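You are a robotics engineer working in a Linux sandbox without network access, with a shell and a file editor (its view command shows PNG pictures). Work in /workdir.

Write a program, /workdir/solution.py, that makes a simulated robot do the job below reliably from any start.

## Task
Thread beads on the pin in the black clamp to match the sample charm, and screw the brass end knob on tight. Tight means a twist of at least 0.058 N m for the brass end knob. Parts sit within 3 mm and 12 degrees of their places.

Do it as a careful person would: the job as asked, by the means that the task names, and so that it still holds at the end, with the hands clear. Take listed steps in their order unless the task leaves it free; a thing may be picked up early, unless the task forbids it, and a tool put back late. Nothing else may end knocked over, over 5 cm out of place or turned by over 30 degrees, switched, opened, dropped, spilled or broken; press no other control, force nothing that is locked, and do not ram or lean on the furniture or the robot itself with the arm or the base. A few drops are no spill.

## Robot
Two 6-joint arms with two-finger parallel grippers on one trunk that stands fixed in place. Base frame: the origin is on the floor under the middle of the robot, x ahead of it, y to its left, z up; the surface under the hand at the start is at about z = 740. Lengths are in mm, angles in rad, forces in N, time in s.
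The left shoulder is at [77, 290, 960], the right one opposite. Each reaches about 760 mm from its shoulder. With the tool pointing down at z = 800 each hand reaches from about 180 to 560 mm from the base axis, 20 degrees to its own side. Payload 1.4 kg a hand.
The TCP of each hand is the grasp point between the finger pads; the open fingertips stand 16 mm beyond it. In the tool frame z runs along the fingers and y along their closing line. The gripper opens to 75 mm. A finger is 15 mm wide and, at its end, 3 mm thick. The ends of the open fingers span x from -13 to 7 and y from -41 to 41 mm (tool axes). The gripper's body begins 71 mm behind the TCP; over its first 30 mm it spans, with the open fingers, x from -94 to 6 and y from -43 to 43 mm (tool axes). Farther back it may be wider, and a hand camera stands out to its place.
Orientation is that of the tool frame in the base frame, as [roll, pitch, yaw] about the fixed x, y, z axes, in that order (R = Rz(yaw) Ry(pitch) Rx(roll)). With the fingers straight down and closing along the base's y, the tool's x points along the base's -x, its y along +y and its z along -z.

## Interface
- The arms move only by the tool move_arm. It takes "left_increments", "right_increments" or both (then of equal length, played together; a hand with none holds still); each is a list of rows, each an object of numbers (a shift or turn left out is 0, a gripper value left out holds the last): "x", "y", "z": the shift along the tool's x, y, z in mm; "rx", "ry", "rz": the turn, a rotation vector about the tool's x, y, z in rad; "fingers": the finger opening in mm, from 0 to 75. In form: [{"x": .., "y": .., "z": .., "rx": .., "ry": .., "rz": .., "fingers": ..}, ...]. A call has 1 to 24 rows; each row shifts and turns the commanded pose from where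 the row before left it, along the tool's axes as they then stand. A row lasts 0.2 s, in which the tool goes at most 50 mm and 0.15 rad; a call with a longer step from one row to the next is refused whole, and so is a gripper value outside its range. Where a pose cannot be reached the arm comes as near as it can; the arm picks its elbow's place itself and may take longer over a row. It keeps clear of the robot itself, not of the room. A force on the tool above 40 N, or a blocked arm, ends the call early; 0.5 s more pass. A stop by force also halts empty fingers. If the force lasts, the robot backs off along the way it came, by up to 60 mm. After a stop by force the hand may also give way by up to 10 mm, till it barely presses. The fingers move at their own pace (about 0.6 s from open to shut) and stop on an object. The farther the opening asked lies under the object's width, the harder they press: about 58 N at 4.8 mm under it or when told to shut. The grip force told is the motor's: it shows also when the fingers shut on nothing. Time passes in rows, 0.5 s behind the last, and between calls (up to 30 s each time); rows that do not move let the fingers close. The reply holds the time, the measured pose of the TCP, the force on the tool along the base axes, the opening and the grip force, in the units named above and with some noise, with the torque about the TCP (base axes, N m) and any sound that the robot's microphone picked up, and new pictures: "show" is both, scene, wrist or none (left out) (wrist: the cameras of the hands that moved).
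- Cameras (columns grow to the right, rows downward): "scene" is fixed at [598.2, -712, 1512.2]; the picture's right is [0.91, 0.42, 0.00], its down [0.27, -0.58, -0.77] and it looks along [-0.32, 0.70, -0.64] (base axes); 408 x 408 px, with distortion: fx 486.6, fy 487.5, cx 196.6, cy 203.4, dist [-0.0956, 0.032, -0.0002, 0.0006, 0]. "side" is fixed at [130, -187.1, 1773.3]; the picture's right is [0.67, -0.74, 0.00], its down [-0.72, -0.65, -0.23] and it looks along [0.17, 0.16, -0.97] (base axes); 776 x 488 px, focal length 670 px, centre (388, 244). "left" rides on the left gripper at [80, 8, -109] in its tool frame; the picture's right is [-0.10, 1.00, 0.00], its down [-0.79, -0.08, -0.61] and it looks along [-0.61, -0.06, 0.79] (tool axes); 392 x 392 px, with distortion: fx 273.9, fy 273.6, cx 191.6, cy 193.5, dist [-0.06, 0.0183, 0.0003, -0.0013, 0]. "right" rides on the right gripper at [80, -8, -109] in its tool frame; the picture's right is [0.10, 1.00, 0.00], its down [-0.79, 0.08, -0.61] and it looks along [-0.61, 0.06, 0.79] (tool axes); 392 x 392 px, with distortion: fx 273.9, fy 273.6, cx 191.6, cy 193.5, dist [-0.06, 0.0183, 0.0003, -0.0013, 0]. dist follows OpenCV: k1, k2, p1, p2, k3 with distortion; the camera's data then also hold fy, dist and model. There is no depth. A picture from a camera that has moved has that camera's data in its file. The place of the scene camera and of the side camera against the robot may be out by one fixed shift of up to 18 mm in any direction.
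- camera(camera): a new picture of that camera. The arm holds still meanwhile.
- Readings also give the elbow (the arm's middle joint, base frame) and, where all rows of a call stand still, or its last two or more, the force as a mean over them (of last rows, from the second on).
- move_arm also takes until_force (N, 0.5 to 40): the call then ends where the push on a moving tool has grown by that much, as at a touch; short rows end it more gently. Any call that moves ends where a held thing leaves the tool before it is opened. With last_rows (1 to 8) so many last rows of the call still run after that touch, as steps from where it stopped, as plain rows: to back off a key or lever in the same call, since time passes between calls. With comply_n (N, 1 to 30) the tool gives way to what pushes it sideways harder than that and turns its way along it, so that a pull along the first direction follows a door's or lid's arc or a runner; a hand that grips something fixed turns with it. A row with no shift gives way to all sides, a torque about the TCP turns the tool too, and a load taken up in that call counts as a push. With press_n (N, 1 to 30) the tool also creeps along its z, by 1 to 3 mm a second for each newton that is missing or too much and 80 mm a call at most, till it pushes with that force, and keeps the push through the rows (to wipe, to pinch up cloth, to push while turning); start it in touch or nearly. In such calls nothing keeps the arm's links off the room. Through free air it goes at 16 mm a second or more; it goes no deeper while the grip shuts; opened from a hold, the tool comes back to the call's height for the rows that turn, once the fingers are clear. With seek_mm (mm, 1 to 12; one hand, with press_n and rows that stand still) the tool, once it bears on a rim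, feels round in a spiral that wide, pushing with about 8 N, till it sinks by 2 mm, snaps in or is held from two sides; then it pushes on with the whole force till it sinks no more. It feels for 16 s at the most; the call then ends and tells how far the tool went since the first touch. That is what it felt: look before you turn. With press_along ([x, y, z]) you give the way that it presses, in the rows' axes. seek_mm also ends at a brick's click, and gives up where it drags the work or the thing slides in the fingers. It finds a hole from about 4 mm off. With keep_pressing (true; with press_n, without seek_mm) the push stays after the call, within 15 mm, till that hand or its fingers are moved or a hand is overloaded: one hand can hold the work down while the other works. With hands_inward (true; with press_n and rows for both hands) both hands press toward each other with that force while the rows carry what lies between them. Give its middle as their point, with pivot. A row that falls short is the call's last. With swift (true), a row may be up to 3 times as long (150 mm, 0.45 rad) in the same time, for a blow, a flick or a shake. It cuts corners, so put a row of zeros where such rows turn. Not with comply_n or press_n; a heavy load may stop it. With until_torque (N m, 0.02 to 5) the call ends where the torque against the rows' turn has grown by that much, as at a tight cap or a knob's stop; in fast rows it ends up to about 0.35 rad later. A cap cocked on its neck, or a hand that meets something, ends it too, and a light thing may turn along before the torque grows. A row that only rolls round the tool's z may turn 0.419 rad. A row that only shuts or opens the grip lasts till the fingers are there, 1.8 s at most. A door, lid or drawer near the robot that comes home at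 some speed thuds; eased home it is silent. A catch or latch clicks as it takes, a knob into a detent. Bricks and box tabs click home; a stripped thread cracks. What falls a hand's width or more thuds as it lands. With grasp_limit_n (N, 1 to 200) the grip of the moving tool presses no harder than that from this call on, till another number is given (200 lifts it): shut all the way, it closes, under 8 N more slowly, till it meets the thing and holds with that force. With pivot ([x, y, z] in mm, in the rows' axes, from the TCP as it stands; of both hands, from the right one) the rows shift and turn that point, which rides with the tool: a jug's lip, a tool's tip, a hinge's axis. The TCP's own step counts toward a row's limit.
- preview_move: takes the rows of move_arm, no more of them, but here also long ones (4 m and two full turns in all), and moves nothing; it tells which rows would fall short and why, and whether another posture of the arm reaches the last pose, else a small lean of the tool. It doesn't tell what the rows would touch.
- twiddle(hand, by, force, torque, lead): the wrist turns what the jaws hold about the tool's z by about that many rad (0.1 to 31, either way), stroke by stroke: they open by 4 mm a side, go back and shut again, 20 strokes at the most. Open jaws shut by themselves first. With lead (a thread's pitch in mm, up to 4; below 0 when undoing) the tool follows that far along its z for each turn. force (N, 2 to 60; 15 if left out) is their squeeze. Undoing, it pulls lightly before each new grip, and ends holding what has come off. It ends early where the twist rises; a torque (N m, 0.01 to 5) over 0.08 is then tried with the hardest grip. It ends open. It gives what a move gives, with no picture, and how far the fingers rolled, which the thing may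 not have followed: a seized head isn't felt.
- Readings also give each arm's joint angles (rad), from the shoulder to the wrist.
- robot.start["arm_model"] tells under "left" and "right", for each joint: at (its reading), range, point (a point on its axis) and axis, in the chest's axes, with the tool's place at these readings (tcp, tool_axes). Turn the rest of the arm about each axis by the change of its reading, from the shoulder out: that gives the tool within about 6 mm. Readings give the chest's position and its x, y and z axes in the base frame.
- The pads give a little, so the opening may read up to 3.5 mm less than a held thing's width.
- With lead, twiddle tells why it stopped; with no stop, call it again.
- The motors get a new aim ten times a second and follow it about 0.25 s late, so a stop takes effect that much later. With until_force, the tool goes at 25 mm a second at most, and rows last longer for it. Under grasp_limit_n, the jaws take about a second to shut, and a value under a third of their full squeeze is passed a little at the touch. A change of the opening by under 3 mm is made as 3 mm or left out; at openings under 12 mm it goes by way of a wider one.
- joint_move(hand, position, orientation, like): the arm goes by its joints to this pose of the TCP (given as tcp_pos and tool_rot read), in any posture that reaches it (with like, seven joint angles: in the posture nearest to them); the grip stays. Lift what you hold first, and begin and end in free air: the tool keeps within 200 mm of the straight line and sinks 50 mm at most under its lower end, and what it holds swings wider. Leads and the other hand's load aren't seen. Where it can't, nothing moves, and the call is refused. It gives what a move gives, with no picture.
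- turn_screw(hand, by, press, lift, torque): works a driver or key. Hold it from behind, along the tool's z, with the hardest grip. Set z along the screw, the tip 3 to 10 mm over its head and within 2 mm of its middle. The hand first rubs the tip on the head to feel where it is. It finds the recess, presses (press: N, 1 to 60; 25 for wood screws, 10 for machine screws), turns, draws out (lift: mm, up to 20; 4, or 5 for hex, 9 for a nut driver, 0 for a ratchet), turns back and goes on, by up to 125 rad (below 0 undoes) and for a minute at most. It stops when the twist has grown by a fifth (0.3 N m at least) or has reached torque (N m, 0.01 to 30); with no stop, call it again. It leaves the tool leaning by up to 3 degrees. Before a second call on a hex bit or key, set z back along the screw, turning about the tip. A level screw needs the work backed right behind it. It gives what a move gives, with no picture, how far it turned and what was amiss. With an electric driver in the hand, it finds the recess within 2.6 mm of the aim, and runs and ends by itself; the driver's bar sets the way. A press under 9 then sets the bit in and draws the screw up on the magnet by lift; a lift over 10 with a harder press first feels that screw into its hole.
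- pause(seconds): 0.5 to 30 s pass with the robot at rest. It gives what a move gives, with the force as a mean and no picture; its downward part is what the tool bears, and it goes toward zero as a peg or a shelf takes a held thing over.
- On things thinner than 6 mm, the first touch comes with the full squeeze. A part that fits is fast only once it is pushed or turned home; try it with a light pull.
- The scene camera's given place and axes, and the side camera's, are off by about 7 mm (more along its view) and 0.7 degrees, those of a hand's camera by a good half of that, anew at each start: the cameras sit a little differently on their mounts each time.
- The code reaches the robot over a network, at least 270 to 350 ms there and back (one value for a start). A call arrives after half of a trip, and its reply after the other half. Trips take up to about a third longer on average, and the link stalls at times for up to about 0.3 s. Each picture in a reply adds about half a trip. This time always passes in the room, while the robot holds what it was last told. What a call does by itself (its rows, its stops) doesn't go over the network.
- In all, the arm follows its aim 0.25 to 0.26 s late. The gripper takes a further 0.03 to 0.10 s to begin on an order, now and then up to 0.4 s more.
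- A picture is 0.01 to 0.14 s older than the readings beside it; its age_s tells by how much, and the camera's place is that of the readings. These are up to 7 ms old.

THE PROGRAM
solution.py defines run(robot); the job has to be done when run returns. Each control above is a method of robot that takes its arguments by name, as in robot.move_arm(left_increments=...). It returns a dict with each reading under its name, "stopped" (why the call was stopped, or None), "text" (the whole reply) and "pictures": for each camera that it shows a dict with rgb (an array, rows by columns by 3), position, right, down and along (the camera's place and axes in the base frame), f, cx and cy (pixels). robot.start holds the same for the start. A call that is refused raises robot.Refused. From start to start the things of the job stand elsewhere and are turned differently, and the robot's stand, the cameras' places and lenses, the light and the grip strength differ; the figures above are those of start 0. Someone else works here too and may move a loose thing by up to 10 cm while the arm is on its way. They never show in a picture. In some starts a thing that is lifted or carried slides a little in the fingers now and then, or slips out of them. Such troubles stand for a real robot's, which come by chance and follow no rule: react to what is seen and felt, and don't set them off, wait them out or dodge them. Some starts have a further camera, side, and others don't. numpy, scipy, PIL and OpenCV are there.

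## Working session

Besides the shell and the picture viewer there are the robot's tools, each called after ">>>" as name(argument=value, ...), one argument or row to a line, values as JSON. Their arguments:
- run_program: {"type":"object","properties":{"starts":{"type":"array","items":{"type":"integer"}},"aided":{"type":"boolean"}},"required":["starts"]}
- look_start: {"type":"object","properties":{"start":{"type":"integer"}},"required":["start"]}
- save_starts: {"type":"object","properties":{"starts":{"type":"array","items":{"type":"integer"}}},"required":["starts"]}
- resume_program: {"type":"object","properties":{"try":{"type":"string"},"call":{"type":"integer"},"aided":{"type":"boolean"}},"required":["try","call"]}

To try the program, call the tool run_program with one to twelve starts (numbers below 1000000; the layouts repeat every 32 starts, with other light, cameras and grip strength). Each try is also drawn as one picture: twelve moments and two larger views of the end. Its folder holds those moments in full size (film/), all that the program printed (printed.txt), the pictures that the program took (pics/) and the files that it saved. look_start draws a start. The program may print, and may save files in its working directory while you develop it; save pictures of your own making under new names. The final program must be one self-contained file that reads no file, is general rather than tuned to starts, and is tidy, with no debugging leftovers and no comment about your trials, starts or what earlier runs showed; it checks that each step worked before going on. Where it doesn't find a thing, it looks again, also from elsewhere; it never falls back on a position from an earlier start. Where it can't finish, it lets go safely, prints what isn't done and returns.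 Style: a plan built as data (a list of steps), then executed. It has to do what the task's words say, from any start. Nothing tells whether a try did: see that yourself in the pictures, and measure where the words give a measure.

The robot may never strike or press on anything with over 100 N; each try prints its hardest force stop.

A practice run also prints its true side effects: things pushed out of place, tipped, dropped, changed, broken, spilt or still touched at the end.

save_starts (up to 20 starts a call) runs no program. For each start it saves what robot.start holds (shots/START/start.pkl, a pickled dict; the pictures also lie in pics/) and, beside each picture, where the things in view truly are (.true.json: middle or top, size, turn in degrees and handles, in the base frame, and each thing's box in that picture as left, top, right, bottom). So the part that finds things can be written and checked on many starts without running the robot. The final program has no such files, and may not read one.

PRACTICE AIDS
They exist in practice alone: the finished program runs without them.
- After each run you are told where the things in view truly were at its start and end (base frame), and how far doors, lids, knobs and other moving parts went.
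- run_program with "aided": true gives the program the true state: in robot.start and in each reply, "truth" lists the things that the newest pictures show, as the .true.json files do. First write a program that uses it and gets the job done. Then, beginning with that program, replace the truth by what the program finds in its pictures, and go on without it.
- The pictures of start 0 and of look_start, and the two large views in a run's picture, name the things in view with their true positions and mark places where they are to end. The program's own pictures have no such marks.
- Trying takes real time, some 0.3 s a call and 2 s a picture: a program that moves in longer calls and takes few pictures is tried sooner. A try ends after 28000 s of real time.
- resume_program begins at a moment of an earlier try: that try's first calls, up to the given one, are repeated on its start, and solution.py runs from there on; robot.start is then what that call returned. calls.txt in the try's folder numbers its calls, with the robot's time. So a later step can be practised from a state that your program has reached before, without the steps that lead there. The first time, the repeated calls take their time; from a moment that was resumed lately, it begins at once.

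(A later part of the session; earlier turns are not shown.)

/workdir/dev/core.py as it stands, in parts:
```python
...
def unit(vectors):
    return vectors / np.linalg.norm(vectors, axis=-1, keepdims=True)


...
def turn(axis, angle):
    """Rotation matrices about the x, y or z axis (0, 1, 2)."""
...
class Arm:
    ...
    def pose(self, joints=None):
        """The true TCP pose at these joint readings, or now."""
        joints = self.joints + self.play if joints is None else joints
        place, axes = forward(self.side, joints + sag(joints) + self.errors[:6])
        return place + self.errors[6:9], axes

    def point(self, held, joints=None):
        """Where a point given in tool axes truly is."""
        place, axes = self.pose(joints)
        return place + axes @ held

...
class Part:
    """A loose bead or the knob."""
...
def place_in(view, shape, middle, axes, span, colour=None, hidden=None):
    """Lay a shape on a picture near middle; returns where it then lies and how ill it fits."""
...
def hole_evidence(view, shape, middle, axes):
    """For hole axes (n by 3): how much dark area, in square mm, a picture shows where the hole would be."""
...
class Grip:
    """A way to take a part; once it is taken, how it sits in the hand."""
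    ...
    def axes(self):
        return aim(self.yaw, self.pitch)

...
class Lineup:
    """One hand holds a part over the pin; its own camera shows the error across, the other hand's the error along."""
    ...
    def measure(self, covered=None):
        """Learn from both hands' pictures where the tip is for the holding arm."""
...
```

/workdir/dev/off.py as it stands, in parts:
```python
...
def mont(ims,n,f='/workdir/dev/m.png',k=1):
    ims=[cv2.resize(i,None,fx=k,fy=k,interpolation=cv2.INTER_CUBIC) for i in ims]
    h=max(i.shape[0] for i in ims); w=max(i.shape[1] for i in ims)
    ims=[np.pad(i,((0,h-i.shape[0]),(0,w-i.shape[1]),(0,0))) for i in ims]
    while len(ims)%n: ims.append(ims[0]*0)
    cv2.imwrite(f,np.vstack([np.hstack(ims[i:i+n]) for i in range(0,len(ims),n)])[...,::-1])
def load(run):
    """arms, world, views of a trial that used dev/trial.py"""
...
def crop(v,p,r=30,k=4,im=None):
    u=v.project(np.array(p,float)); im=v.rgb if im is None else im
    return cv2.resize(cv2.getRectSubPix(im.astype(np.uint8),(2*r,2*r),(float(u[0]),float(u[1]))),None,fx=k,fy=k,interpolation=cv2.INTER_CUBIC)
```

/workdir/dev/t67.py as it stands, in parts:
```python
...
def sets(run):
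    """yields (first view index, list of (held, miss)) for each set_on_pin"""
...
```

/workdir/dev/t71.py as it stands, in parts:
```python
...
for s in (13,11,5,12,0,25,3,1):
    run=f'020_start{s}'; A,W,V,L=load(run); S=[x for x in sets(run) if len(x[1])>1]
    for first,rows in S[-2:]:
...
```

```bash
cd /workdir/dev; cat > t77.py <<'E'
from t67 import *
from scipy.spatial.transform import Rotation as Ro
ims=[]
for s in (0,1,3,5,11,12,13,25):
    run=f'020_start{s}'; A,W,V,L=load(run)
    for first,rows in sets(run):
        out=[]
        for k,(h,miss,f) in enumerate(rows[:3]):
            own=V[first+2*k]; T=own.meta['truth']; place,axes=own.arm.pose(own.joints); mid=place+axes@h
            t=min(T.values(),key=lambda t:np.linalg.norm(t['centre']-mid))
            if 'round' not in t['name']: break
            col={'yellow':'gold'}.get(t['name'].split()[0],t['name'].split()[0])
            mid=C.place_in(own,C.ROUND,mid,np.eye(3),3,col)[0]
            hinge=C.unit(np.cross(axes[:,1],C.UP)); tips=C.box(np.radians(np.arange(-24,25)),np.radians(np.arange(-12,13,3)),[0])[:,:2]
            ax=Ro.from_rotvec(tips@[hinge,np.cross(C.UP,hinge)]).apply(C.UP); ev=C.hole_evidence(own,C.ROUND,mid,ax); i=(ev-(tips/np.radians(8))**2@(0.04,0.15)).argmax()
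            out.append('%3.0f,%3.0f ev %.2f T%d'%(*np.degrees(tips[i]),ev[i],t['tilt']))
            if k==1:
                im=crop(own,mid,r=28,k=3); cv2.putText(im,'%d %.0f %.1f'%(s,np.degrees(tips[i,0]),ev[i]),(3,14),0,0.5,(255,0,0),1); ims.append(im)
        if out: print(s,t['name'][:6],'p%2.0f'%np.degrees(np.arccos(-axes[2,2])),' | '.join(out))
mont(ims,9)
E
python t77.py
```

```text
0 red ro p14   5,  0 ev 4.01 T4 |   7,  0 ev 4.06 T5 |   8,  0 ev 4.02 T6
0 yellow p32  -3, -6 ev 1.74 T3 |  -1, -6 ev 2.27 T4 |   0, -6 ev 2.33 T3
0 cream  p18   2,  3 ev 3.51 T1 |   3,  3 ev 3.48 T3 |   2,  3 ev 3.19 T2
1 red ro p31   0, -6 ev 3.29 T2 |   0, -3 ev 3.40 T3 |   1, -3 ev 3.15 T2
1 yellow p48  24,-12 ev 1.61 T21 |  24,-12 ev 1.92 T21 |  24,-12 ev 2.01 T22
1 yellow p30  -1, -6 ev 3.19 T3 |   1, -6 ev 3.27 T2 |   1, -6 ev 3.12 T3
1 cream  p30  -1, -3 ev 2.54 T2 |   0, -6 ev 3.29 T2 |   0, -6 ev 3.49 T2
3 red ro p18   1, -3 ev 6.17 T2 |   0,  0 ev 6.02 T3 |   1, -3 ev 6.25 T2
3 yellow p20   0, -6 ev 4.92 T3 |   0, -3 ev 5.31 T2 |   2,  0 ev 5.68 T3
3 cream  p26  -1, -6 ev 3.98 T4 |  -1, -6 ev 4.28 T4 |   0, -3 ev 4.02 T5
5 red ro p29   1, -6 ev 2.72 T1 |   1, -6 ev 2.83 T2 |   1, -6 ev 2.81 T4
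5 yellow p30   3, -3 ev 1.08 T2 |   1, -3 ev 1.52 T4 |  -2,  0 ev 2.07 T5
5 cream  p37   0, -9 ev 1.38 T3 |   5, -9 ev 1.42 T3 |  24,-12 ev 2.47 T6
5 cream  p29   3, -6 ev 2.88 T1 |   2, -3 ev 2.69 T1 |   2, -3 ev 2.55 T3
11 red ro p28   0, -3 ev 4.01 T2 |  -1, -3 ev 4.16 T5 |  -2, -3 ev 4.07 T4
11 yellow p26  -4, -3 ev 3.71 T5 |  -5, -3 ev 4.15 T6 |  -3, -3 ev 4.03 T5
11 cream  p22   0,  0 ev 3.50 T3 |   1,  3 ev 2.82 T5 |   1,  3 ev 3.57 T7
12 red ro p28  -2, -6 ev 3.17 T2 |  -1, -6 ev 3.24 T2 |   0, -3 ev 3.41 T4
12 yellow p16  -2,  0 ev 4.75 T3 |  -2,  0 ev 5.36 T3 |  -3,  3 ev 5.50 T6
12 cream  p30   4, -3 ev 1.73 T4 |   7, -6 ev 2.64 T6 |   2, -6 ev 2.56 T7
13 red ro p36  -9,-12 ev 3.62 T12 |  -8,-12 ev 3.52 T11 |  -7,-12 ev 3.51 T12
13 yellow p33  -5, -6 ev 2.73 T3 |  -4, -6 ev 2.75 T3 |   0, -6 ev 2.72 T5
13 cream  p34   5, -6 ev 1.73 T4 |   6, -3 ev 1.28 T6 |   5, -3 ev 1.71 T6
25 red ro p10   2, -3 ev 5.93 T2 |   1, -3 ev 6.16 T2 |   1, -3 ev 5.99 T2
25 yellow p27   2, -3 ev 3.89 T1 |   2, -3 ev 3.92 T2 |   2, -3 ev 3.94 T2
25 cream  p14  -4,  0 ev 4.75 T2 |  -3,  0 ev 5.00 T3 |  -4,  0 ev 4.56 T3
```

View /workdir/dev/m.png

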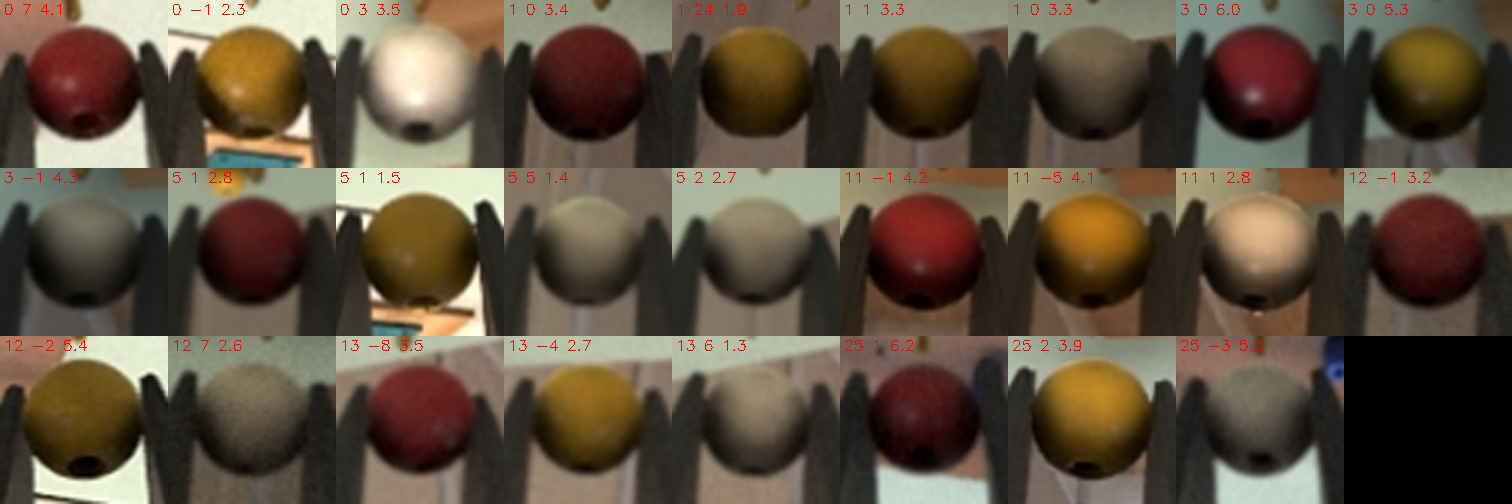

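```bash
cd /workdir/dev; cat > t78.py <<'E'
from t67 import *
C.say=lambda *a:None
C.lean_across=lambda *a:0.0
ALL=[]
for run in sys.argv[1:]:
    A,W,V,L=load(run); top=C.COLLAR; seen=set()
    pin=np.array([t['charm pin']['centre'] for t in (v.meta['truth'] for v in V[:40]) if 'charm pin' in t][0])
    for first,rows in sets(run):
        if not rows: continue
        arm=V[first].arm; place,axes=arm.pose(V[first].joints); mid=place+axes@rows[0][0]
        t=min(V[first].meta['truth'].values(),key=lambda t:np.linalg.norm(t['centre']-mid)); name=t['name']
        shape={'round':C.ROUND,'cube':C.CUBE,'barrel':C.BARREL,'end':C.KNOB}[name.split()[1]]; col={'yellow':'gold','brass':'gold'}.get(name.split()[0],name.split()[0])
        if name not in seen: W.stack_top=top; top+=shape.below+shape.above; seen.add(name)
        yaw=np.arctan2(-axes[0,1],axes[1,1]); part=C.Part(col,np.zeros(3),shape=shape,axes=C.turn(2,yaw))
        g=C.Grip(arm,part,yaw,np.arccos(-axes[2,2]),rows[0][0],25,0); arm.opening=shape.width-1; arm.reply={arm.name+'_width':shape.width}
        lu=C.Lineup(W,g,yaw); E=[]; prev=0
        for k,(h,miss,f) in enumerate(rows[:14]):
            own,side=V[first+2*k],V[first+2*k+1]; arm.joints=own.joints; arm.play=np.zeros(6); arm.look=lambda:own; side.arm.look=lambda:side
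            if miss[2]<5: prev=0; continue
            if prev==0: lu.tip=lu.watched_tip=np.r_[W.pin,900]
            lu.measure(None if prev==0 else 0); prev=1
            if miss[2]>13: continue
            T={**side.meta['truth'],**own.meta['truth']}[name]
            e=(np.r_[pin[:2],900]-T['centre'])-(lu.tip-arm.point(g.held)); E.append(e@C.turn(2,yaw))
        if E:
            E=np.array(E); print(run[4:],'%-18s'%name,arm.name[0],'n',len(E),E.mean(0).round(1)); ALL.append(np.r_[arm.side,shape is C.KNOB,E.mean(0)])
ALL=np.array(ALL)
for s in (1,-1):
    for k in (0,1): m=(ALL[:,0]==s)&(ALL[:,1]==k); print(s,k,m.sum(),np.median(ALL[m,2:],0),ALL[m,2:].std(0))
E
python t78.py 020_start{0,1,3,5,11,12,13,25}
```

```text
start0 red round bead     l n 2 [-0.3  0.4  2.5]
start0 cream cube bead    r n 5 [0.6 0.3 1.4]
start0 teal barrel bead   r n 5 [-0.  -0.5  2.7]
start0 yellow round bead  l n 2 [ 0.7 -0.1  2.9]
start0 blue cube bead     l n 1 [ 1.4 -0.6  2.1]
start0 cream round bead   r n 2 [ 0.2 -0.1  1.2]
start0 brass end knob     r n 7 [-1.5 -0.4  2.1]
start1 red round bead     r n 2 [ 0.2 -0.2  2.8]
start1 cream cube bead    l n 2 [ 0.4 -0.   0.7]
start1 teal barrel bead   l n 3 [ 1.  -0.2  1.8]
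start1 yellow round bead  r n 8 [-0.4 -0.4  2. ]
start1 yellow round bead  r n 3 [ 0.6 -0.3  3.1]
start1 blue cube bead     r n 5 [-1.  -0.2  1.7]
start1 cream round bead   r n 2 [0.9 0.  2.1]
start1 brass end knob     r n 6 [-0.7 -0.2 -1.4]
start3 red round bead     r n 3 [ 0.5 -0.2  0. ]
start3 cream cube bead    l n 1 [ 0.8 -0.2  1.6]
start3 teal barrel bead   r n 5 [ 0.3 -0.1  2.6]
start3 yellow round bead  r n 1 [-0.1 -0.8 -0.3]
start3 blue cube bead     r n 3 [-0.6 -0.6  1.6]
start3 cream round bead   r n 2 [ 0.9 -0.2  2.4]
start3 brass end knob     r n 5 [-0.4 -0.6  1.8]
start5 red round bead     r n 1 [ 0.4 -0.2  1.9]
start5 cream cube bead    l n 2 [ 0.3 -0.1  2. ]
start5 teal barrel bead   l n 1 [ 0.  -0.6  1.5]
start5 yellow round bead  l n 2 [0.3 0.6 1.4]
start5 blue cube bead     l n 2 [ 0.6 -0.3  2.1]
start5 cream round bead   r n 9 [0.2 0.1 2. ]
start5 cream round bead   r n 1 [-0.1 -0.2  1.9]
start5 brass end knob     r n 6 [-0.3 -0.3  0.9]
start11 red round bead     r n 2 [-1.3 -1.5  1.1]
start11 cream cube bead    r n 4 [-0.5 -0.8  1.9]
start11 teal barrel bead   r n 1 [-0.1 -0.8  1.2]
start11 yellow round bead  r n 5 [-0.8 -1.1  1. ]
start11 blue cube bead     r n 2 [-1.9 -1.4  2.2]
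start11 cream round bead   r n 1 [-0.4 -1.   2. ]
start11 brass end knob     l n 2 [-0.   0.1  0.3]
start12 red round bead     r n 1 [-0.1 -0.6  1.5]
start12 cream cube bead    r n 2 [-0.2  0.1  1.9]
start12 teal barrel bead   r n 2 [ 0.6 -0.   2. ]
start12 yellow round bead  l n 1 [0.7 0.2 1.8]
start12 blue cube bead     l n 2 [-0.2  0.5  1.3]
start12 cream round bead   r n 3 [0.6 0.4 1.6]
start12 brass end knob     r n 9 [-0.6 -0.2  0.8]
start13 red round bead     r n 5 [ 0.1 -0.3  2.3]
start13 cream cube bead    l n 3 [ 0.7 -0.2  2.2]
start13 teal barrel bead   r n 1 [ 0.8 -0.2  1.8]
start13 yellow round bead  r n 1 [-0.1  0.1  1.4]
start13 blue cube bead     l n 2 [0.4 0.6 1.9]
start13 cream round bead   r n 8 [ 0.2 -0.4  1.4]
start13 brass end knob     r n 7 [-0.9 -0.4  0.7]
start13 brass end knob     r n 8 [-0.8 -0.4  0.9]
start25 red round bead     l n 3 [1.1 0.3 1.8]
start25 cream cube bead    l n 3 [0.6 0.3 0.5]
start25 teal barrel bead   r n 2 [ 0.  -0.1  1.4]
start25 yellow round bead  r n 2 [-0.7 -0.7  0.9]
start25 blue cube bead     l n 3 [ 1.6 -0.5  1.3]
start25 cream round bead   l n 2 [ 1.  -0.1  1.2]
start25 brass end knob     l n 2 [0.1 0.5 0.4]
1 0 18 [ 0.65 -0.08  1.77] [0.49 0.38 0.58]
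1 1 2 [0.06 0.33 0.32] [0.07 0.21 0.07]
-1 0 32 [-0.01 -0.23  1.83] [0.63 0.45 0.71]
-1 1 7 [-0.68 -0.36  0.87] [0.35 0.12 1.02]
```

```bash
cd /workdir; grep -E "PROBE|TWIDDLE" runs/021_start3/say.txt | cut -c1-330; ls runs/021_start3 | head -20; cat dev/strokes.py
```

```text
PROBE free 20 w16.3 16.3 h10.8 | 120:0/7 b-21 z0.6 f-0.3 -> 120.0
PROBE free 20 w16.0 16.0 h9.2 | 120:120/3 b-21 z1.7 f-0.1 -> 240.0
PROBE free 20 w15.6 15.6 h10.6 | 120:240/8 b-21 z0.4 f0.1 -> 360.0
PROBE free 20 w16.3 16.0 h10.4 | 120:360/7 b-21 z0.7 f0.3 -> 479.0
PROBE free 20 w16.0 16.0 h10.4 | 120:479/6 b-21 z1.1 f0.2 -> 597.0
PROBE free 20 w16.0 16.0 h10.8 | 120:597/9 b-22 z1.0 f-0.2 -> 715.0
PROBE free 20 w16.3 16.3 h11.6 | 120:715/8 b-22 z1.0 f0.0 -> 833.0
PROBE free 20 w16.0 16.0 h11.8 | 120:833/8 b-23 z2.1 f-2.9 -> 952.0
PROBE free 20 w16.0 16.0 h11.5 | 120:952/8 b-24 z0.7 f0.0 -> 1075.0
PROBE free 20 w16.3 16.3 h11.4 | 120:1075/8 b-21 z1.7 f0.4 -> 1193.0
PROBE free 20 w16.0 16.0 h11.3 | 120:1193/7 b-21 z1.6 f-3.0 -> 1313.0
PROBE free 20 w16.0 16.0 h11.1 | 120:1313/6 b-21 z0.6 f0.5 -> 1433.0
PROBE free 20 w16.3 16.3 h10.6 | 120:1433/3 b-21 z-1.5 f-0.0 -> 1552.0
PROBE free 20 w16.0 16.0 h10.5 | 120:1552/5 b-21 z-0.8 f-2.8 -> 1669.0
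PROBE free 20 w16.3 16.3 h10.5 | 120:1669/7 b-22 z-2.1 f0.0 -> 1788.0
PROBE free 20 w16.3 16.3 h8.3 | 120:1788/7 b-22 z-0.9 f-0.1 -> 1908.0
PROBE free 20 w15.6 15.6 h7.4 | 120:1908/7 b-93 z0.3 f0.0 -> 2027.0
PROBE free 20 w16.0 16.0 h11.5 | 83:2027/8 b-116 z-2.8 f-0.1 -> 2110.0
PROBE seat 20 w16.3 16.0 h10.6 | 40:2152/8 b-121 z-0.5 f3.1 | 80:2192/16 b-122 z-0.9 f-0.3 | 100:2209/15 b-122 z-0.4 f0.1 | 110:2209/12 b-122 z-0.1 f0.0 -> 2208.0
PROBE seat 20 w16.0 15.6 h10.8 | 10:2217/17 b-122 z-1.6 f2.3 | 20:2218/16 b-122 z-1.7 f3.0 | 30:2219/13 b-122 z-1.8 f2.7 | 40:2219/11 b-122 z-1.7 f2.0 | 50:2224/12 b-123 z-1.9 f2.6 | 60:2232/18 b-123 z-1.8 f0.6 | 70:2242/21 b-124 z-1.6 f-0.3 | 80:2250/23 b-124 z-1.7 f0.1 -> 2250.0
PROBE again 20 w16.3 16.0 h13.8 | 5:2251/16 b-123 z-2.9 f-0.1 | 10:2252/17 b-124 z-3.1 f3.6 | 20:2252/13 b-123 z-3.2 f3.3 | 40:2255/20 b-124 z-3.2 f2.6 -> 2254.0
PROBE undo 20 w16.0 15.6 h11.9 | -4:2251/-16 b-120 z0.1 f-0.1 | -8:2250/-16 b-120 z0.2 f0.4 | -12:2249/-16 b-120 z0.3 f-0.1 | -16:2248/-17 b-120 z0.3 f-0.0 | -20:2247/-15 b-120 z0.3 f0.0 | -30:2247/-13 b-120 z0.5 f-0.0 | -50:2238/-19 b-119 z0.5 f-0.3 -> 2241.0
PROBE redo 20 w16.7 16.3 h8.7 | 10:2252/10 b-133 z-2.9 f2.7 | 20:2262/12 b-143 z-2.7 f1.8 | 30:2272/12 b-153 z-3.0 f2.9 | 40:2282/12 b-163 z-2.9 f3.2 | 50:2292/10 b-173 z-3.0 f1.0 | 60:2301/12 b177 z-3.1 f1.5 | 70:2312/6 b167 z-3.2 f-0.3 -> 2312.0
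PROBE light 8 w17.5 16.7 h9.0 | 15:2315/9 b164 z-3.6 f2.2 | 30:2330/8 b160 z-3.9 f3.3 | 60:2359/11 b138 z-3.9 f1.6 | 110:2408/7 b129 z-2.8 f0.1 -> 2407.0
PROBE light again 8 w16.0 16.3 h10.8 | 110:2409/14 b128 z-0.2 f0.0 -> 2408.0
PROBE down 20 w16.0 16.0 h8.1 | 15:2422/10 b127 z-2.4 f5.6 | 30:2437/8 b122 z-2.2 f5.5 | 60:2467/10 b100 z-2.6 f4.6 | 110:2516/12 b88 z-2.3 f0.5 -> 2516.0
PROBE plain 20 w16.3 16.0 h7.9 | 15:2522/10 b87 z-1.3 f2.6 | 45:2550/7 b84 z-1.6 f2.7 | 105:2555/11 b83 z-0.6 f-0.2 -> 2554.0
PROBE down light 8 w16.0 16.3 h9.6 | 15:2554/8 b83 z-2.4 f5.4 | 30:2556/13 b82 z-3.9 f5.2 | 60:2555/13 b82 z-4.5 f2.8 | 110:2555/12 b80 z-4.1 f0.1 -> 2554.0
PROBE plain 20 w16.3 16.0 h7.1 | 15:2556/9 b78 z-1.0 f2.8 | 45:2556/17 b77 z-1.7 f2.3 | 105:2556/9 b76 z-1.1 f0.2 -> 2555.0
PROBE side 20 w16.0 14.8 h10.1 | 15:2555/8 b77 z-0.6 f3.6 | 45:2555/15 b76 z-0.6 f3.0 | 105:2556/9 b76 z1.3 f-0.3 -> 2553.0
PROBE plain 20 w16.3 14.8 h10.6 | 15:2555/11 b76 z-0.7 f3.2 | 45:2555/11 b76 z-1.0 f2.6 | 105:2555/14 b76 z-0.2 f0.1 -> 2554.0
PROBE low 20 w17.9 16.0 h5.6 | 15:2555/11 b58 z-3.1 f2.9 | 45:2555/10 b28 z-3.5 f1.9 | 105:2556/13 b-4 z0.5 f-1.8 -> 2554.0
PROBE plain 20 w16.3 16.0 h11.4 | 15:2555/8 b-4 z-1.0 f2.5 | 45:2556/15 b-5 z-1.7 f2.1 | 105:2556/10 b-4 z-1.0 f-0.2 -> 2555.0
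PROBE rested 8 w16.3 16.0 h10.1 | 15:2555/12 b-4 z-1.2 f3.1 | 45:2555/12 b-4 z-1.9 f1.7 | 105:2555/11 b-4 z0.1 f0.2 -> 2554.0
PROBE plain 20 w16.0 16.0 h9.8 | 15:2556/14 b-4 z0.0 f3.1 | 45:2556/15 b-4 z-0.1 f2.7 | 105:2555/8 b-4 z0.2 f0.1 -> 2555.0
PROBE hard 58 w15.6 15.2 h10.0 | 10:2557/31 b-6 z-0.3 f3.1 | 20:2557/25 b-5 z-0.3 f1.3 | 40:2558/49 b-7 z-0.4 f3.3 | 70:2558/52 b-6 z-0.2 f0.1 -> 2555.0
PROBE plain 20 w16.3 16.0 h10.4 | 15:2555/6 b-4 z0.5 f3.6 | 45:2556/15 b-4 z0.3 f2.8 | 105:2556/11 b-4 z0.3 f-0.0 -> 2555.0
calls.txt
film
film.png
log.pkl
pics
printed.txt
say.txt
solution.py
import sys,re
for run in sys.argv[1:]:
    print('---',run); row=''
    for l in open(f'/workdir/runs/{run}/say.txt'):
        l=re.sub(r'\s+',' ',l.strip()).replace('[ ','[')
        if l.startswith('regrip'): row+=l[6:]
        elif l.startswith('STROKE'):
            m=re.match(r'STROKE w (\S+) (\S+) f (\S+) twist (\[.*?\]) lag (\[.*?\]) (\[.*?\]) (\[.*?\])',l); row+=' w%s/%s f%s off%s F%s'%(m[1],m[2],m[3],m[6],m[7])
        elif l.startswith('twists'): row+=' '+' '.join('%d'%round(100*float(x)) for x in l[8:-1].split(','))
        elif l.startswith('twist ') : pass
        elif l.startswith('FORCE'): pass
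        elif l.startswith('knob ['): row+=' z'+l.split()[3][:5]
        elif l.startswith('true'):
            m=re.match(r'true \((\[.*?\]), (\S+), (\S+)\) (\S+)',l); print(row,'d',m[4]); row=''
        elif l.startswith(('TROUBLE','== surround')): print(row,l[:90]); row=''
```

```bash
cd /workdir; python dev/strokes.py 020_start12 020_start11 | cut -c1-150 | head -90
```

```text
--- 020_start12
 == surround gold t=1313 pic=198
 z900.4 d None
 4 2 5 5 6 8 6 5 5 4 3 7 z901.3 d 0.0
 [-0.66 0.61 0.99] 5 5 5 7 w15.8/15.6 f16.8 off[-0.72 -2.38 -0.25] F[-7.65, 4.34, 0.05] z901.5 d 120.0
 [-0.18 -0.97 -0.32] 6 11 10 0 w16.0/15.8 f16.2 off[0.03 -1.21 2.48] F[-7.15, 3.78, 0.04] z901.3 d 120.0
 [-0.78 0.31 -0.92] 6 6 6 10 w16.2/16.2 f16.6 off[-0.88 -2.55 2.01] F[-7.44, 3.76, 0.01] z900.9 d 120.0
 [-0.42 0.52 -1.36] 5 3 3 7 w15.6/15.6 f16.4 off[0.09 -3.11 0.17] F[-4.0, 1.63, -0.19] z900.7 d 120.0
 [-0.78 -0.48 0.25] 3 9 8 8 w15.8/15.8 f15.8 off[-0.94 -1.67 0.67] F[-6.82, 3.55, -0.16] z900.7 d 121.0
 [-0.54 -0.45 -0.25] 4 5 10 5 w16.2/16.2 f16.4 off[-1.15 -0.76 3.4 ] F[-7.3, 3.84, -0.03] z900.2 d 121.0
 [-0.95 0.95 -0.64] 4 7 8 3 w15.8/15.6 f16.5 off[-0.67 -2.46 3.2 ] F[-7.76, 3.73, 0.1] z900.0 d 119.0
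 [-0.85 -0.45 -0.36] 4 5 5 5 w15.6/15.6 f15.9 off[-1.05 -0.46 3.83] F[-7.0, 3.71, 0.12] z899.2 d 121.0
 [0.12 0. -0.18] 7 6 7 9 w16.2/16.2 f16.8 off[-0.76 -1.9 2.89] F[-7.69, 4.1, 0.03] z898.8 d 121.0
 [-0.96 0.06 0.03] 6 2 5 9 w15.6/15.6 f16.1 off[-1.31 -2.87 4.99] F[-8.14, 4.18, 0.1] z898.8 d 119.0
 [-0.63 0.86 -1.08] 7 5 6 9 w15.5/15.3 f16.9 off[-0.49 -1.06 7.75] F[-7.41, 3.94, -0.12] z898.2 d 118.0
 [-3.87 5.52 -10.29] TROUBLE screw the end knob on tight the fingers did not close on the knob as they should
 == surround gold t=1656 pic=228
 z898.1 d -7.0
 6 4 3 3 5 3 6 6 6 5 6 6 z899.5 d 0.0
 [-0.3 -0.96 -1.37] 6 7 4 7 w16.2/16.2 f16.3 off[-0.35 1.48 -2.69] F[-6.08, 3.02, -0.03] z899.4 d 119.0
 [-1.05 -0.04 -1.42] 6 7 6 5 w15.6/15.6 f16.8 off[-2.21 -0.29 -1.12] F[-7.19, 3.94, -0.07] z899.1 d 120.0
 [-0.33 -0.42 0.62] 8 8 9 5 w16.2/16.2 f17.3 off[-0.71 -0.36 -0.36] F[-7.34, 3.9, 0.04] z898.4 d 121.0
 [-1.27 -0.56 -0.52] 9 7 7 5 w16.2/16.2 f15.8 off[-0.84 0.26 -0.05] F[-7.41, 3.71, 0.12] z898.7 d 120.0
 [-0.02 -0.84 1.19] 4 5 7 7 w15.6/15.6 f16.5 off[-1.96 0.72 -0.15] F[-7.12, 3.76, 0.07] z897.9 d 121.0
 [-0.86 -0.91 -1.54] 8 5 10 7 w16.2/16.2 f16.7 off[0.23 0.49 -0.21] F[-7.36, 4.01, 0.24] z898.1 d 121.0
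 [-0.2 -1.24 -0.93] 10 9 6 7 w16.2/16.2 f17.6 off[-0.82 0.62 -0.28] F[-7.35, 3.63, 0.23] z898.0 d 120.0
 [-0.91 -0.05 0.66] 17 11 14 12 w15.6/15.8 f16.7 off[0.13 1.79 0.04] F[-3.78, 1.75, -0.08] z898.1 d 115.0
 [-0.33 -0.63 -1.41] 21 13 7 13 w16.2/15.6 f16.3 off[-0.57 3.01 -1.95] F[-6.82, 4.24, 0.04] z898.2 d 3.0
 [-0.46 -0.85 0.41] 16 15 10 8 w16.2/15.6 f17.0 off[-1.02 3.62 0.33] F[-6.96, 4.09, -0.02] == surround gold t=1950 pic=258
 z896.3 d 2.0
 6 6 6 7 7 7 6 5 6 5 4 4 z897.0 d 0.0
 [0.57 -1.61 -0.1 ] 9 8 9 9 w16.3/16.3 f7.9 off[-1.86 4.51 -0.49] F[-7.48, 3.93, 0.26] z897.4 d 52.0
 [0.65 0.6 -1.47] 6 6 10 8 w16.0/16.2 f13.7 off[-1.03 1.09 -0.67] F[-4.53, 2.24, 0.16] z897.3 d 2.0
 [-0.41 0.02 -0.65] 12 12 11 11 w15.8/16.0 f16.3 off[0.2 1.53 4.07] F[-6.21, 3.25, -0.04] z897.5 d 0.0
--- 020_start11
 == surround gold t=1194 pic=204
 z900.3 d None
 4 8 7 6 9 3 8 7 6 7 5 2 z901.3 d 0.0
 [-0.55 0.76 -0.45] 6 8 10 5 w15.7/15.7 f16.1 off[0.18 -0.62 -0.6 ] F[-5.03, 2.99, 0.1] z901.0 d 145.0
 [0.36 -0.37 -1.13] 9 10 7 4 w15.7/15.7 f16.3 off[0.16 -0.43 -0.19] F[-5.62, 2.58, -0.03] z900.5 d 144.0
 [-0.2 -0.12 -1.26] 6 9 7 6 w16.2/16.2 f16.0 off[-1.36 -1.27 -0.22] F[-5.84, 3.2, 0.11] z900.3 d 146.0
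 [0.41 -0.24 -1.21] 10 6 8 6 w16.2/16.2 f15.9 off[0.3 -0.78 -0.21] F[-5.5, 2.69, -0.25] z900.5 d 145.0
 [0.08 0.53 -1.86] 7 7 8 8 w16.0/16.0 f15.5 off[-1.28 -1.4 -0.02] F[-5.72, 3.18, 0.04] z900.1 d 144.0
 [0.06 -0.6 1.85] 7 8 7 7 w15.7/15.7 f16.7 off[1.48 -0.77 -0.26] F[-5.28, 2.82, -0.2] z900.0 d 145.0
 [0.42 -0.64 -0.42] 11 6 4 6 w15.7/15.7 f16.4 off[0.54 -0.15 -0.3 ] F[-5.65, 3.37, 0.21] z900.2 d 144.0
 [0.85 0.05 -1.84] 8 7 8 5 w16.2/16.2 f16.4 off[0.75 -0.87 0.29] F[-5.54, 3.37, -0.16] z899.6 d 145.0
 [1.53 0.17 -0.55] 10 9 7 8 w16.2/16.2 f16.1 off[0.36 -1.59 0.5 ] F[-5.43, 2.99, 0.15] z899.2 d 145.0
 [1.25 0.32 0.16] 8 10 5 4 w16.0/16.0 f16.2 off[0.4 -1.02 0.78] F[-5.76, 3.37, -0.01] z899.0 d 145.0
 [-0.34 1.39 0.56] 6 5 9 3 w15.7/15.7 f16.1 off[0.64 -1.9 1.02] F[-5.79, 3.85, 0.02] z899.3 d 145.0
 [0.46 1.3 0.11] 10 7 7 2 w15.7/15.7 f17.1 off[1.21 -2.82 5.68] F[-3.79, 2.39, 0.13] z898.7 d 143.0
 [1.64 -0.69 -0.33] 11 4 10 4 w16.2/16.2 f16.2 off[0.01 -2.67 1.36] F[-3.84, 2.18, 0.17] z898.9 d 145.0
 [1.17 -0.2 -0.15] 4 8 3 5 w16.2/16.0 f16.1 off[-0.33 -2.18 4.06] F[-5.82, 3.14, 0.11] z898.9 d 145.0
 [1.05 1.17 -0.49] 11 11 8 7 w15.7/15.7 f16.5 off[0.77 -2.59 2.47] F[-4.86, 2.87, 0.33] z898.1 d 146.0
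 [1.23 -0.07 -1.66] 16 15 14 11 w15.7/15.1 f15.8 off[-0.96 -2.53 7.81] F[-5.47, 3.47, 0.05] z898.9 d 66.0
 [0.6 0.05 -1.43] 18 14 11 15 w16.2/16.0 f16.4 off[-0.64 -1.94 2.72] F[-5.74, 3.46, 0.14] z898.3 d 12.0
 [1.09 0.49 -2.28] 12 13 11 10 w15.4/15.1 f16.6 off[-0.99 -2.93 7.73] F[-5.83, 3.54, -0.24] z898.6 d 2.0
 [1.25 0.72 -1.85] 15 14 10 13 w15.7/15.4 f15.8 off[-1. -3.23 5.89] F[-5.07, 3.68, -0.17] z898.7 d 3.0
 [1.41 2.44 -1.94] 19 14 16 9 w15.7/15.7 f16.5 off[-1.27 -5.3 2.13] F[-4.62, 2.86, 0.17] z898.0 d 5.0
 [3.25 -2.86 -2.98] TROUBLE screw the end knob on tight the left arm was stopped: stopped in row 19 (left hand
 == surround gold t=1781 pic=252
 z897.7 d 1.0
 7 5 7 5 5 5 6 5 5 5 4 3 z898.2 d 0.0
 [-1.91 0.51 -1.04] TROUBLE screw the end knob on tight the left arm was stopped: stopped in row 20 (left hand
 == surround gold t=1858 pic=260
 z897.8 d 1.0
 5 4 8 6 8 7 2 5 4 1 3 5 z898.1 d 0.0
 [0.64 -0.01 -0.87] 19 15 12 15 w16.0/15.7 f16.4 off[-0.36 0.06 -1.31] F[-5.15, 2.74, 0.0] z898.4 d 5.0
 [-0.98 0.99 -0.38] TROUBLE screw the end knob on tight the left arm was stopped: stopped in row 24 (left hand
 == surround gold t=1957 pic=270
 z898.3 d 0.0
 6 9 7 10 6 5 4 8 5 7 4 6 z898.2 d 0.0
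 [0.13 0.54 -1.9 ] 13 7 9 8 w16.0/15.7 f16.0 off[-0.74 -1.67 -0.83] F[-6.05, 3.15, -0.06] z897.9 d 3.0
 [0.27 -0.4 -1.3 ] 14 12 11 12 w16.2/15.7 f15.8 off[-0.43 0.2 -0.9 ] F[-5.55, 2.88, 0.2] z898.0 d 2.0
 [-0.13 0.32 -1.9 ] 10 10 10 10 w16.2/15.7 f15.5 off[-0.36 -0.82 -0.33] F[-5.74, 3.61, 0.26] z898.0 d 2.0
 [0.73 0.32 0.54] 8 12 11 14 w16.2/16.0 f15.9 off[0.21 -1.39 -0.42] F[-4.3, 1.91, 0.21] z898.4 d 2.0
 [0.65 0.8 -0.76] 11 14 9 13 w16.2/16.0 f16.3 off[-0.49 -1.41 -0.31] F[-5.54, 3.23, 0.17] z898.5 d 2.0
 [1.15 0.73 -1.27] 9 9 13 16 w16.2/16.0 f16.3 off[-0.49 -2.2 -0.4 ] F[-5.27, 2.95, -0.31] z898.1 d 2.0
 [1.54 0.32 0.18] 15 14 12 12 w16.2/16.2 f16.7 off[-0.94 -1.26 -0.8 ] F[-5.76, 3.12, -0.03] z898.0 d 2.0
 [0.46 -0.19 0.88] 14 15 14 12 w16.2/16.2 f16.6 off[-1.54 -1.23 -0.31] F[-5.15, 3.07, 0.08] z898.3 d 2.0
 [0.88 -0.67 -1.41] 15 14 12 10 w16.2/16.2 f16.2 off[-1.19 -0.55 -0.35] F[-5.64, 2.92, 0.12] == surround gold t=2226 pic=298
 z897.9 d 2.0
 5 4 8 7 6 5 7 6 7 5 4 9 z897.4 d 0.0
 [1.6 0.23 0.35] 10 12 14 6 w16.2/16.5 f9.0 off[-1.77 -1.92 0.89] F[-5.58, 2.99, 0.3] z898.0 d 0.0
 [1.43 -0.58 0.49] 16 11 15 9 w16.2/16.2 f13.6 off[-1.72 -0.99 0.3 ] F[-4.8, 2.81, -0.18] z898.3 d 2.0
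 [1.02 -0.7 -1.55] 19 14 14 14 w16.2/16.2 f16.1 off[-1.91 -0.79 0.43] F[-5.17, 3.13, -0.02] z898.8 d 3.0
 [1.76 0.13 -1.03] 13 12 16 14 w16.0/15.7 f21.4 off[-2.2 -1.71 0.4 ] F[-4.56, 2.98, 0.47] z898.5 d 22.0
 [1.98 -0.38 -0.99] 13 16 14 12 w16.0/15.7 f26.9 off[-2.09 -1.21 1.11] F[-3.99, 2.47, 0.18] z898.4 d 3.0
 [1.06 0.76 -0.29] 17 14 17 10 w16.0/15.7 f26.8 off[-2.07 -2.88 2.67] F[-5.31, 3.08, 0.35] z898.7 d 3.0
 [1.9 -0.27 -0.22] 16 17 14 15 w16.0/15.7 f32.4 off[-1.28 -1.04 1.73] F[-5.71, 3.04, 0.03] z898.6 d 3.0
 [1.83 -0.52 -0.65] 21 21 17 16 w16.0/15.7 f33.6 off[-2.25 -3.16 2.8 ] F[-4.86, 2.82, -0.02] z898.7 d 4.0
```

```bash
cd /workdir; for s in 12 11; do grep -E "STROKE|== surround" runs/020_start$s/say.txt | sed -e 's/.*lag//' | cut -c1-75 | head -32; done
```

```text
== surround gold t=1313 pic=198
 [ 0.31  0.95 -0.08  0.24 -0.83 -0.6 ] [-0.72 -2.38 -0.25] [-7.65, 4.34, 0.
 [ 0.29  0.7   0.43  0.13 -0.78 -0.72] [ 0.03 -1.21  2.48] [-7.15, 3.78, 0.
 [ 0.45  1.32 -0.8   0.73 -0.58 -0.88] [-0.88 -2.55  2.01] [-7.44, 3.76, 0.
 [ 0.36  0.48  0.8  -0.14 -0.72 -1.14] [ 0.09 -3.11  0.17] [-4.0, 1.63, -0.
 [ 0.34  1.25 -0.64  0.76 -0.65 -0.81] [-0.94 -1.67  0.67] [-6.82, 3.55, -0
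 [ 0.28  1.38 -0.76  0.64 -0.58 -0.62] [-1.15 -0.76  3.4 ] [-7.3, 3.84, -0.
 [ 0.21  1.3  -0.7   0.57 -0.4  -0.75] [-0.67 -2.46  3.2 ] [-7.76, 3.73, 0.
 [ 0.18  0.72  0.36 -0.35 -0.47 -0.85] [-1.05 -0.46  3.83] [-7.0, 3.71, 0.1
 [ 0.14  0.54  0.6  -0.33 -0.32 -0.83] [-0.76 -1.9   2.89] [-7.69, 4.1, 0.0
 [ 0.25  1.06 -0.27  0.04 -0.06 -0.85] [-1.31 -2.87  4.99] [-8.14, 4.18, 0.
 [ 0.08  0.58  0.78 -0.95 -0.48 -0.88] [-0.49 -1.06  7.75] [-7.41, 3.94, -0
== surround gold t=1656 pic=228
 [ 0.26  1.72 -1.66  1.73 -1.08 -0.74] [-0.35  1.48 -2.69] [-6.08, 3.02, -0
 [ 0.24  1.96 -1.99  1.5  -0.64 -0.75] [-2.21 -0.29 -1.12] [-7.19, 3.94, -0
 [ 0.18  1.39 -1.03  0.95 -0.53 -0.63] [-0.71 -0.36 -0.36] [-7.34, 3.9, 0.0
 [ 0.14  1.22 -0.54  0.5  -0.6  -0.74] [-0.84  0.26 -0.05] [-7.41, 3.71, 0.
 [ 0.21  1.84 -1.76  1.31 -0.52 -0.69] [-1.96  0.72 -0.15] [-7.12, 3.76, 0.
 [ 0.14  1.23 -0.69  0.83 -0.71 -0.73] [ 0.23  0.49 -0.21] [-7.36, 4.01, 0.
 [ 0.21  1.26 -0.73  0.77 -0.6  -0.72] [-0.82  0.62 -0.28] [-7.35, 3.63, 0.
 [-0.08  1.01 -0.17  0.16 -0.56 -0.85] [0.13 1.79 0.04] [-3.78, 1.75, -0.08
 [-0.07  1.37 -0.95  0.62 -0.79 -0.97] [-0.57  3.01 -1.95] [-6.82, 4.24, 0.
 [-0.05  1.51 -1.18  0.7  -0.85 -0.72] [-1.02  3.62  0.33] [-6.96, 4.09, -0
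== surround gold t=1950 pic=258
 [ 0.03  0.99 -0.34  0.08 -0.93 -0.69] [-1.86  4.51 -0.49] [-7.48, 3.93, 0.
 [-0.03  1.22 -0.53  0.18 -0.55 -0.68] [-1.03  1.09 -0.67] [-4.53, 2.24, 0.
 [-0.04  0.71  0.33 -0.26 -0.7  -0.98] [0.2  1.53 4.07] [-6.21, 3.25, -0.04
== surround gold t=1194 pic=204
 [ 0.14  1.46 -1.07  1.1  -0.66 -1.21] [ 0.18 -0.62 -0.6 ] [-5.03, 2.99, 0.
 [ 0.26  1.42 -1.    1.13 -0.93 -0.72] [ 0.16 -0.43 -0.19] [-5.62, 2.58, -0
 [ 0.2   1.46 -1.06  1.04 -0.64 -1.25] [-1.36 -1.27 -0.22] [-5.84, 3.2, 0.1
 [ 0.19  1.06 -0.43  0.74 -1.05 -0.84] [ 0.3  -0.78 -0.21] [-5.5, 2.69, -0.
 [ 0.17  1.32 -0.79  0.65 -0.72 -1.21] [-1.28 -1.4  -0.02] [-5.72, 3.18, 0.
 [ 0.23  0.93 -0.08  0.62 -1.33 -1.18] [ 1.48 -0.77 -0.26] [-5.28, 2.82, -0
 [ 0.31  1.04 -0.34  0.68 -1.6  -1.24] [ 0.54 -0.15 -0.3 ] [-5.65, 3.37, 0.
 [ 0.4   1.11 -0.41  0.73 -1.49 -1.22] [ 0.75 -0.87  0.29] [-5.54, 3.37, -0
 [ 0.32  0.97 -0.13  0.45 -1.14 -0.94] [ 0.36 -1.59  0.5 ] [-5.43, 2.99, 0.
 [ 0.46  0.98 -0.17  0.51 -1.45 -1.19] [ 0.4  -1.02  0.78] [-5.76, 3.37, -0
 [ 0.33  0.69  0.28 -0.1  -1.28 -1.31] [ 0.64 -1.9   1.02] [-5.79, 3.85, 0.
 [ 0.34  0.65  0.4  -0.32 -1.23 -1.39] [ 1.21 -2.82  5.68] [-3.79, 2.39, 0.
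 [ 0.53  0.48  0.62  0.11 -1.41 -1.4 ] [ 0.01 -2.67  1.36] [-3.84, 2.18, 0.
 [ 0.49  0.86  0.03  0.27 -1.51 -1.36] [-0.33 -2.18  4.06] [-5.82, 3.14, 0.
 [ 0.53  0.72  0.16  0.14 -1.45 -1.64] [ 0.77 -2.59  2.47] [-4.86, 2.87, 0.
 [ 0.49  1.02  0.03  0.16 -1.58 -1.65] [-0.96 -2.53  7.81] [-5.47, 3.47, 0.
 [ 0.52  0.31  0.88 -0.24 -1.3  -1.83] [-0.64 -1.94  2.72] [-5.74, 3.46, 0.
 [ 0.75  0.95  0.25 -0.06 -1.68 -2.  ] [-0.99 -2.93  7.73] [-5.83, 3.54, -0
 [ 0.62  0.76  0.38 -0.12 -1.88 -1.85] [-1.   -3.23  5.89] [-5.07, 3.68, -0
 [ 0.85  0.59  0.37  0.18 -1.6  -2.31] [-1.27 -5.3   2.13] [-4.62, 2.86, 0.
== surround gold t=1781 pic=252
== surround gold t=1858 pic=260
 [ 0.24  1.34 -1.12  1.09 -1.02 -1.25] [-0.36  0.06 -1.31] [-5.15, 2.74, 0.
== surround gold t=1957 pic=270
 [ 0.2   0.94 -0.37  0.45 -0.91 -1.31] [-0.74 -1.67 -0.83] [-6.05, 3.15, -0
 [ 0.27  1.18 -0.72  0.88 -1.27 -1.69] [-0.43  0.2  -0.9 ] [-5.55, 2.88, 0.
 [ 0.24  1.04 -0.46  0.51 -1.11 -1.43] [-0.36 -0.82 -0.33] [-5.74, 3.61, 0.
 [ 0.32  1.04 -0.39  0.7  -1.15 -1.57] [ 0.21 -1.39 -0.42] [-4.3, 1.91, 0.2
 [ 0.35  1.43 -1.11  1.09 -1.11 -1.55] [-0.49 -1.41 -0.31] [-5.54, 3.23, 0.
 [ 0.53  1.34 -0.92  1.09 -1.27 -1.69] [-0.49 -2.2  -0.4 ] [-5.27, 2.95, -0
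 [ 0.47  1.3  -0.96  1.   -1.2  -1.59] [-0.94 -1.26 -0.8 ] [-5.76, 3.12, -0
```

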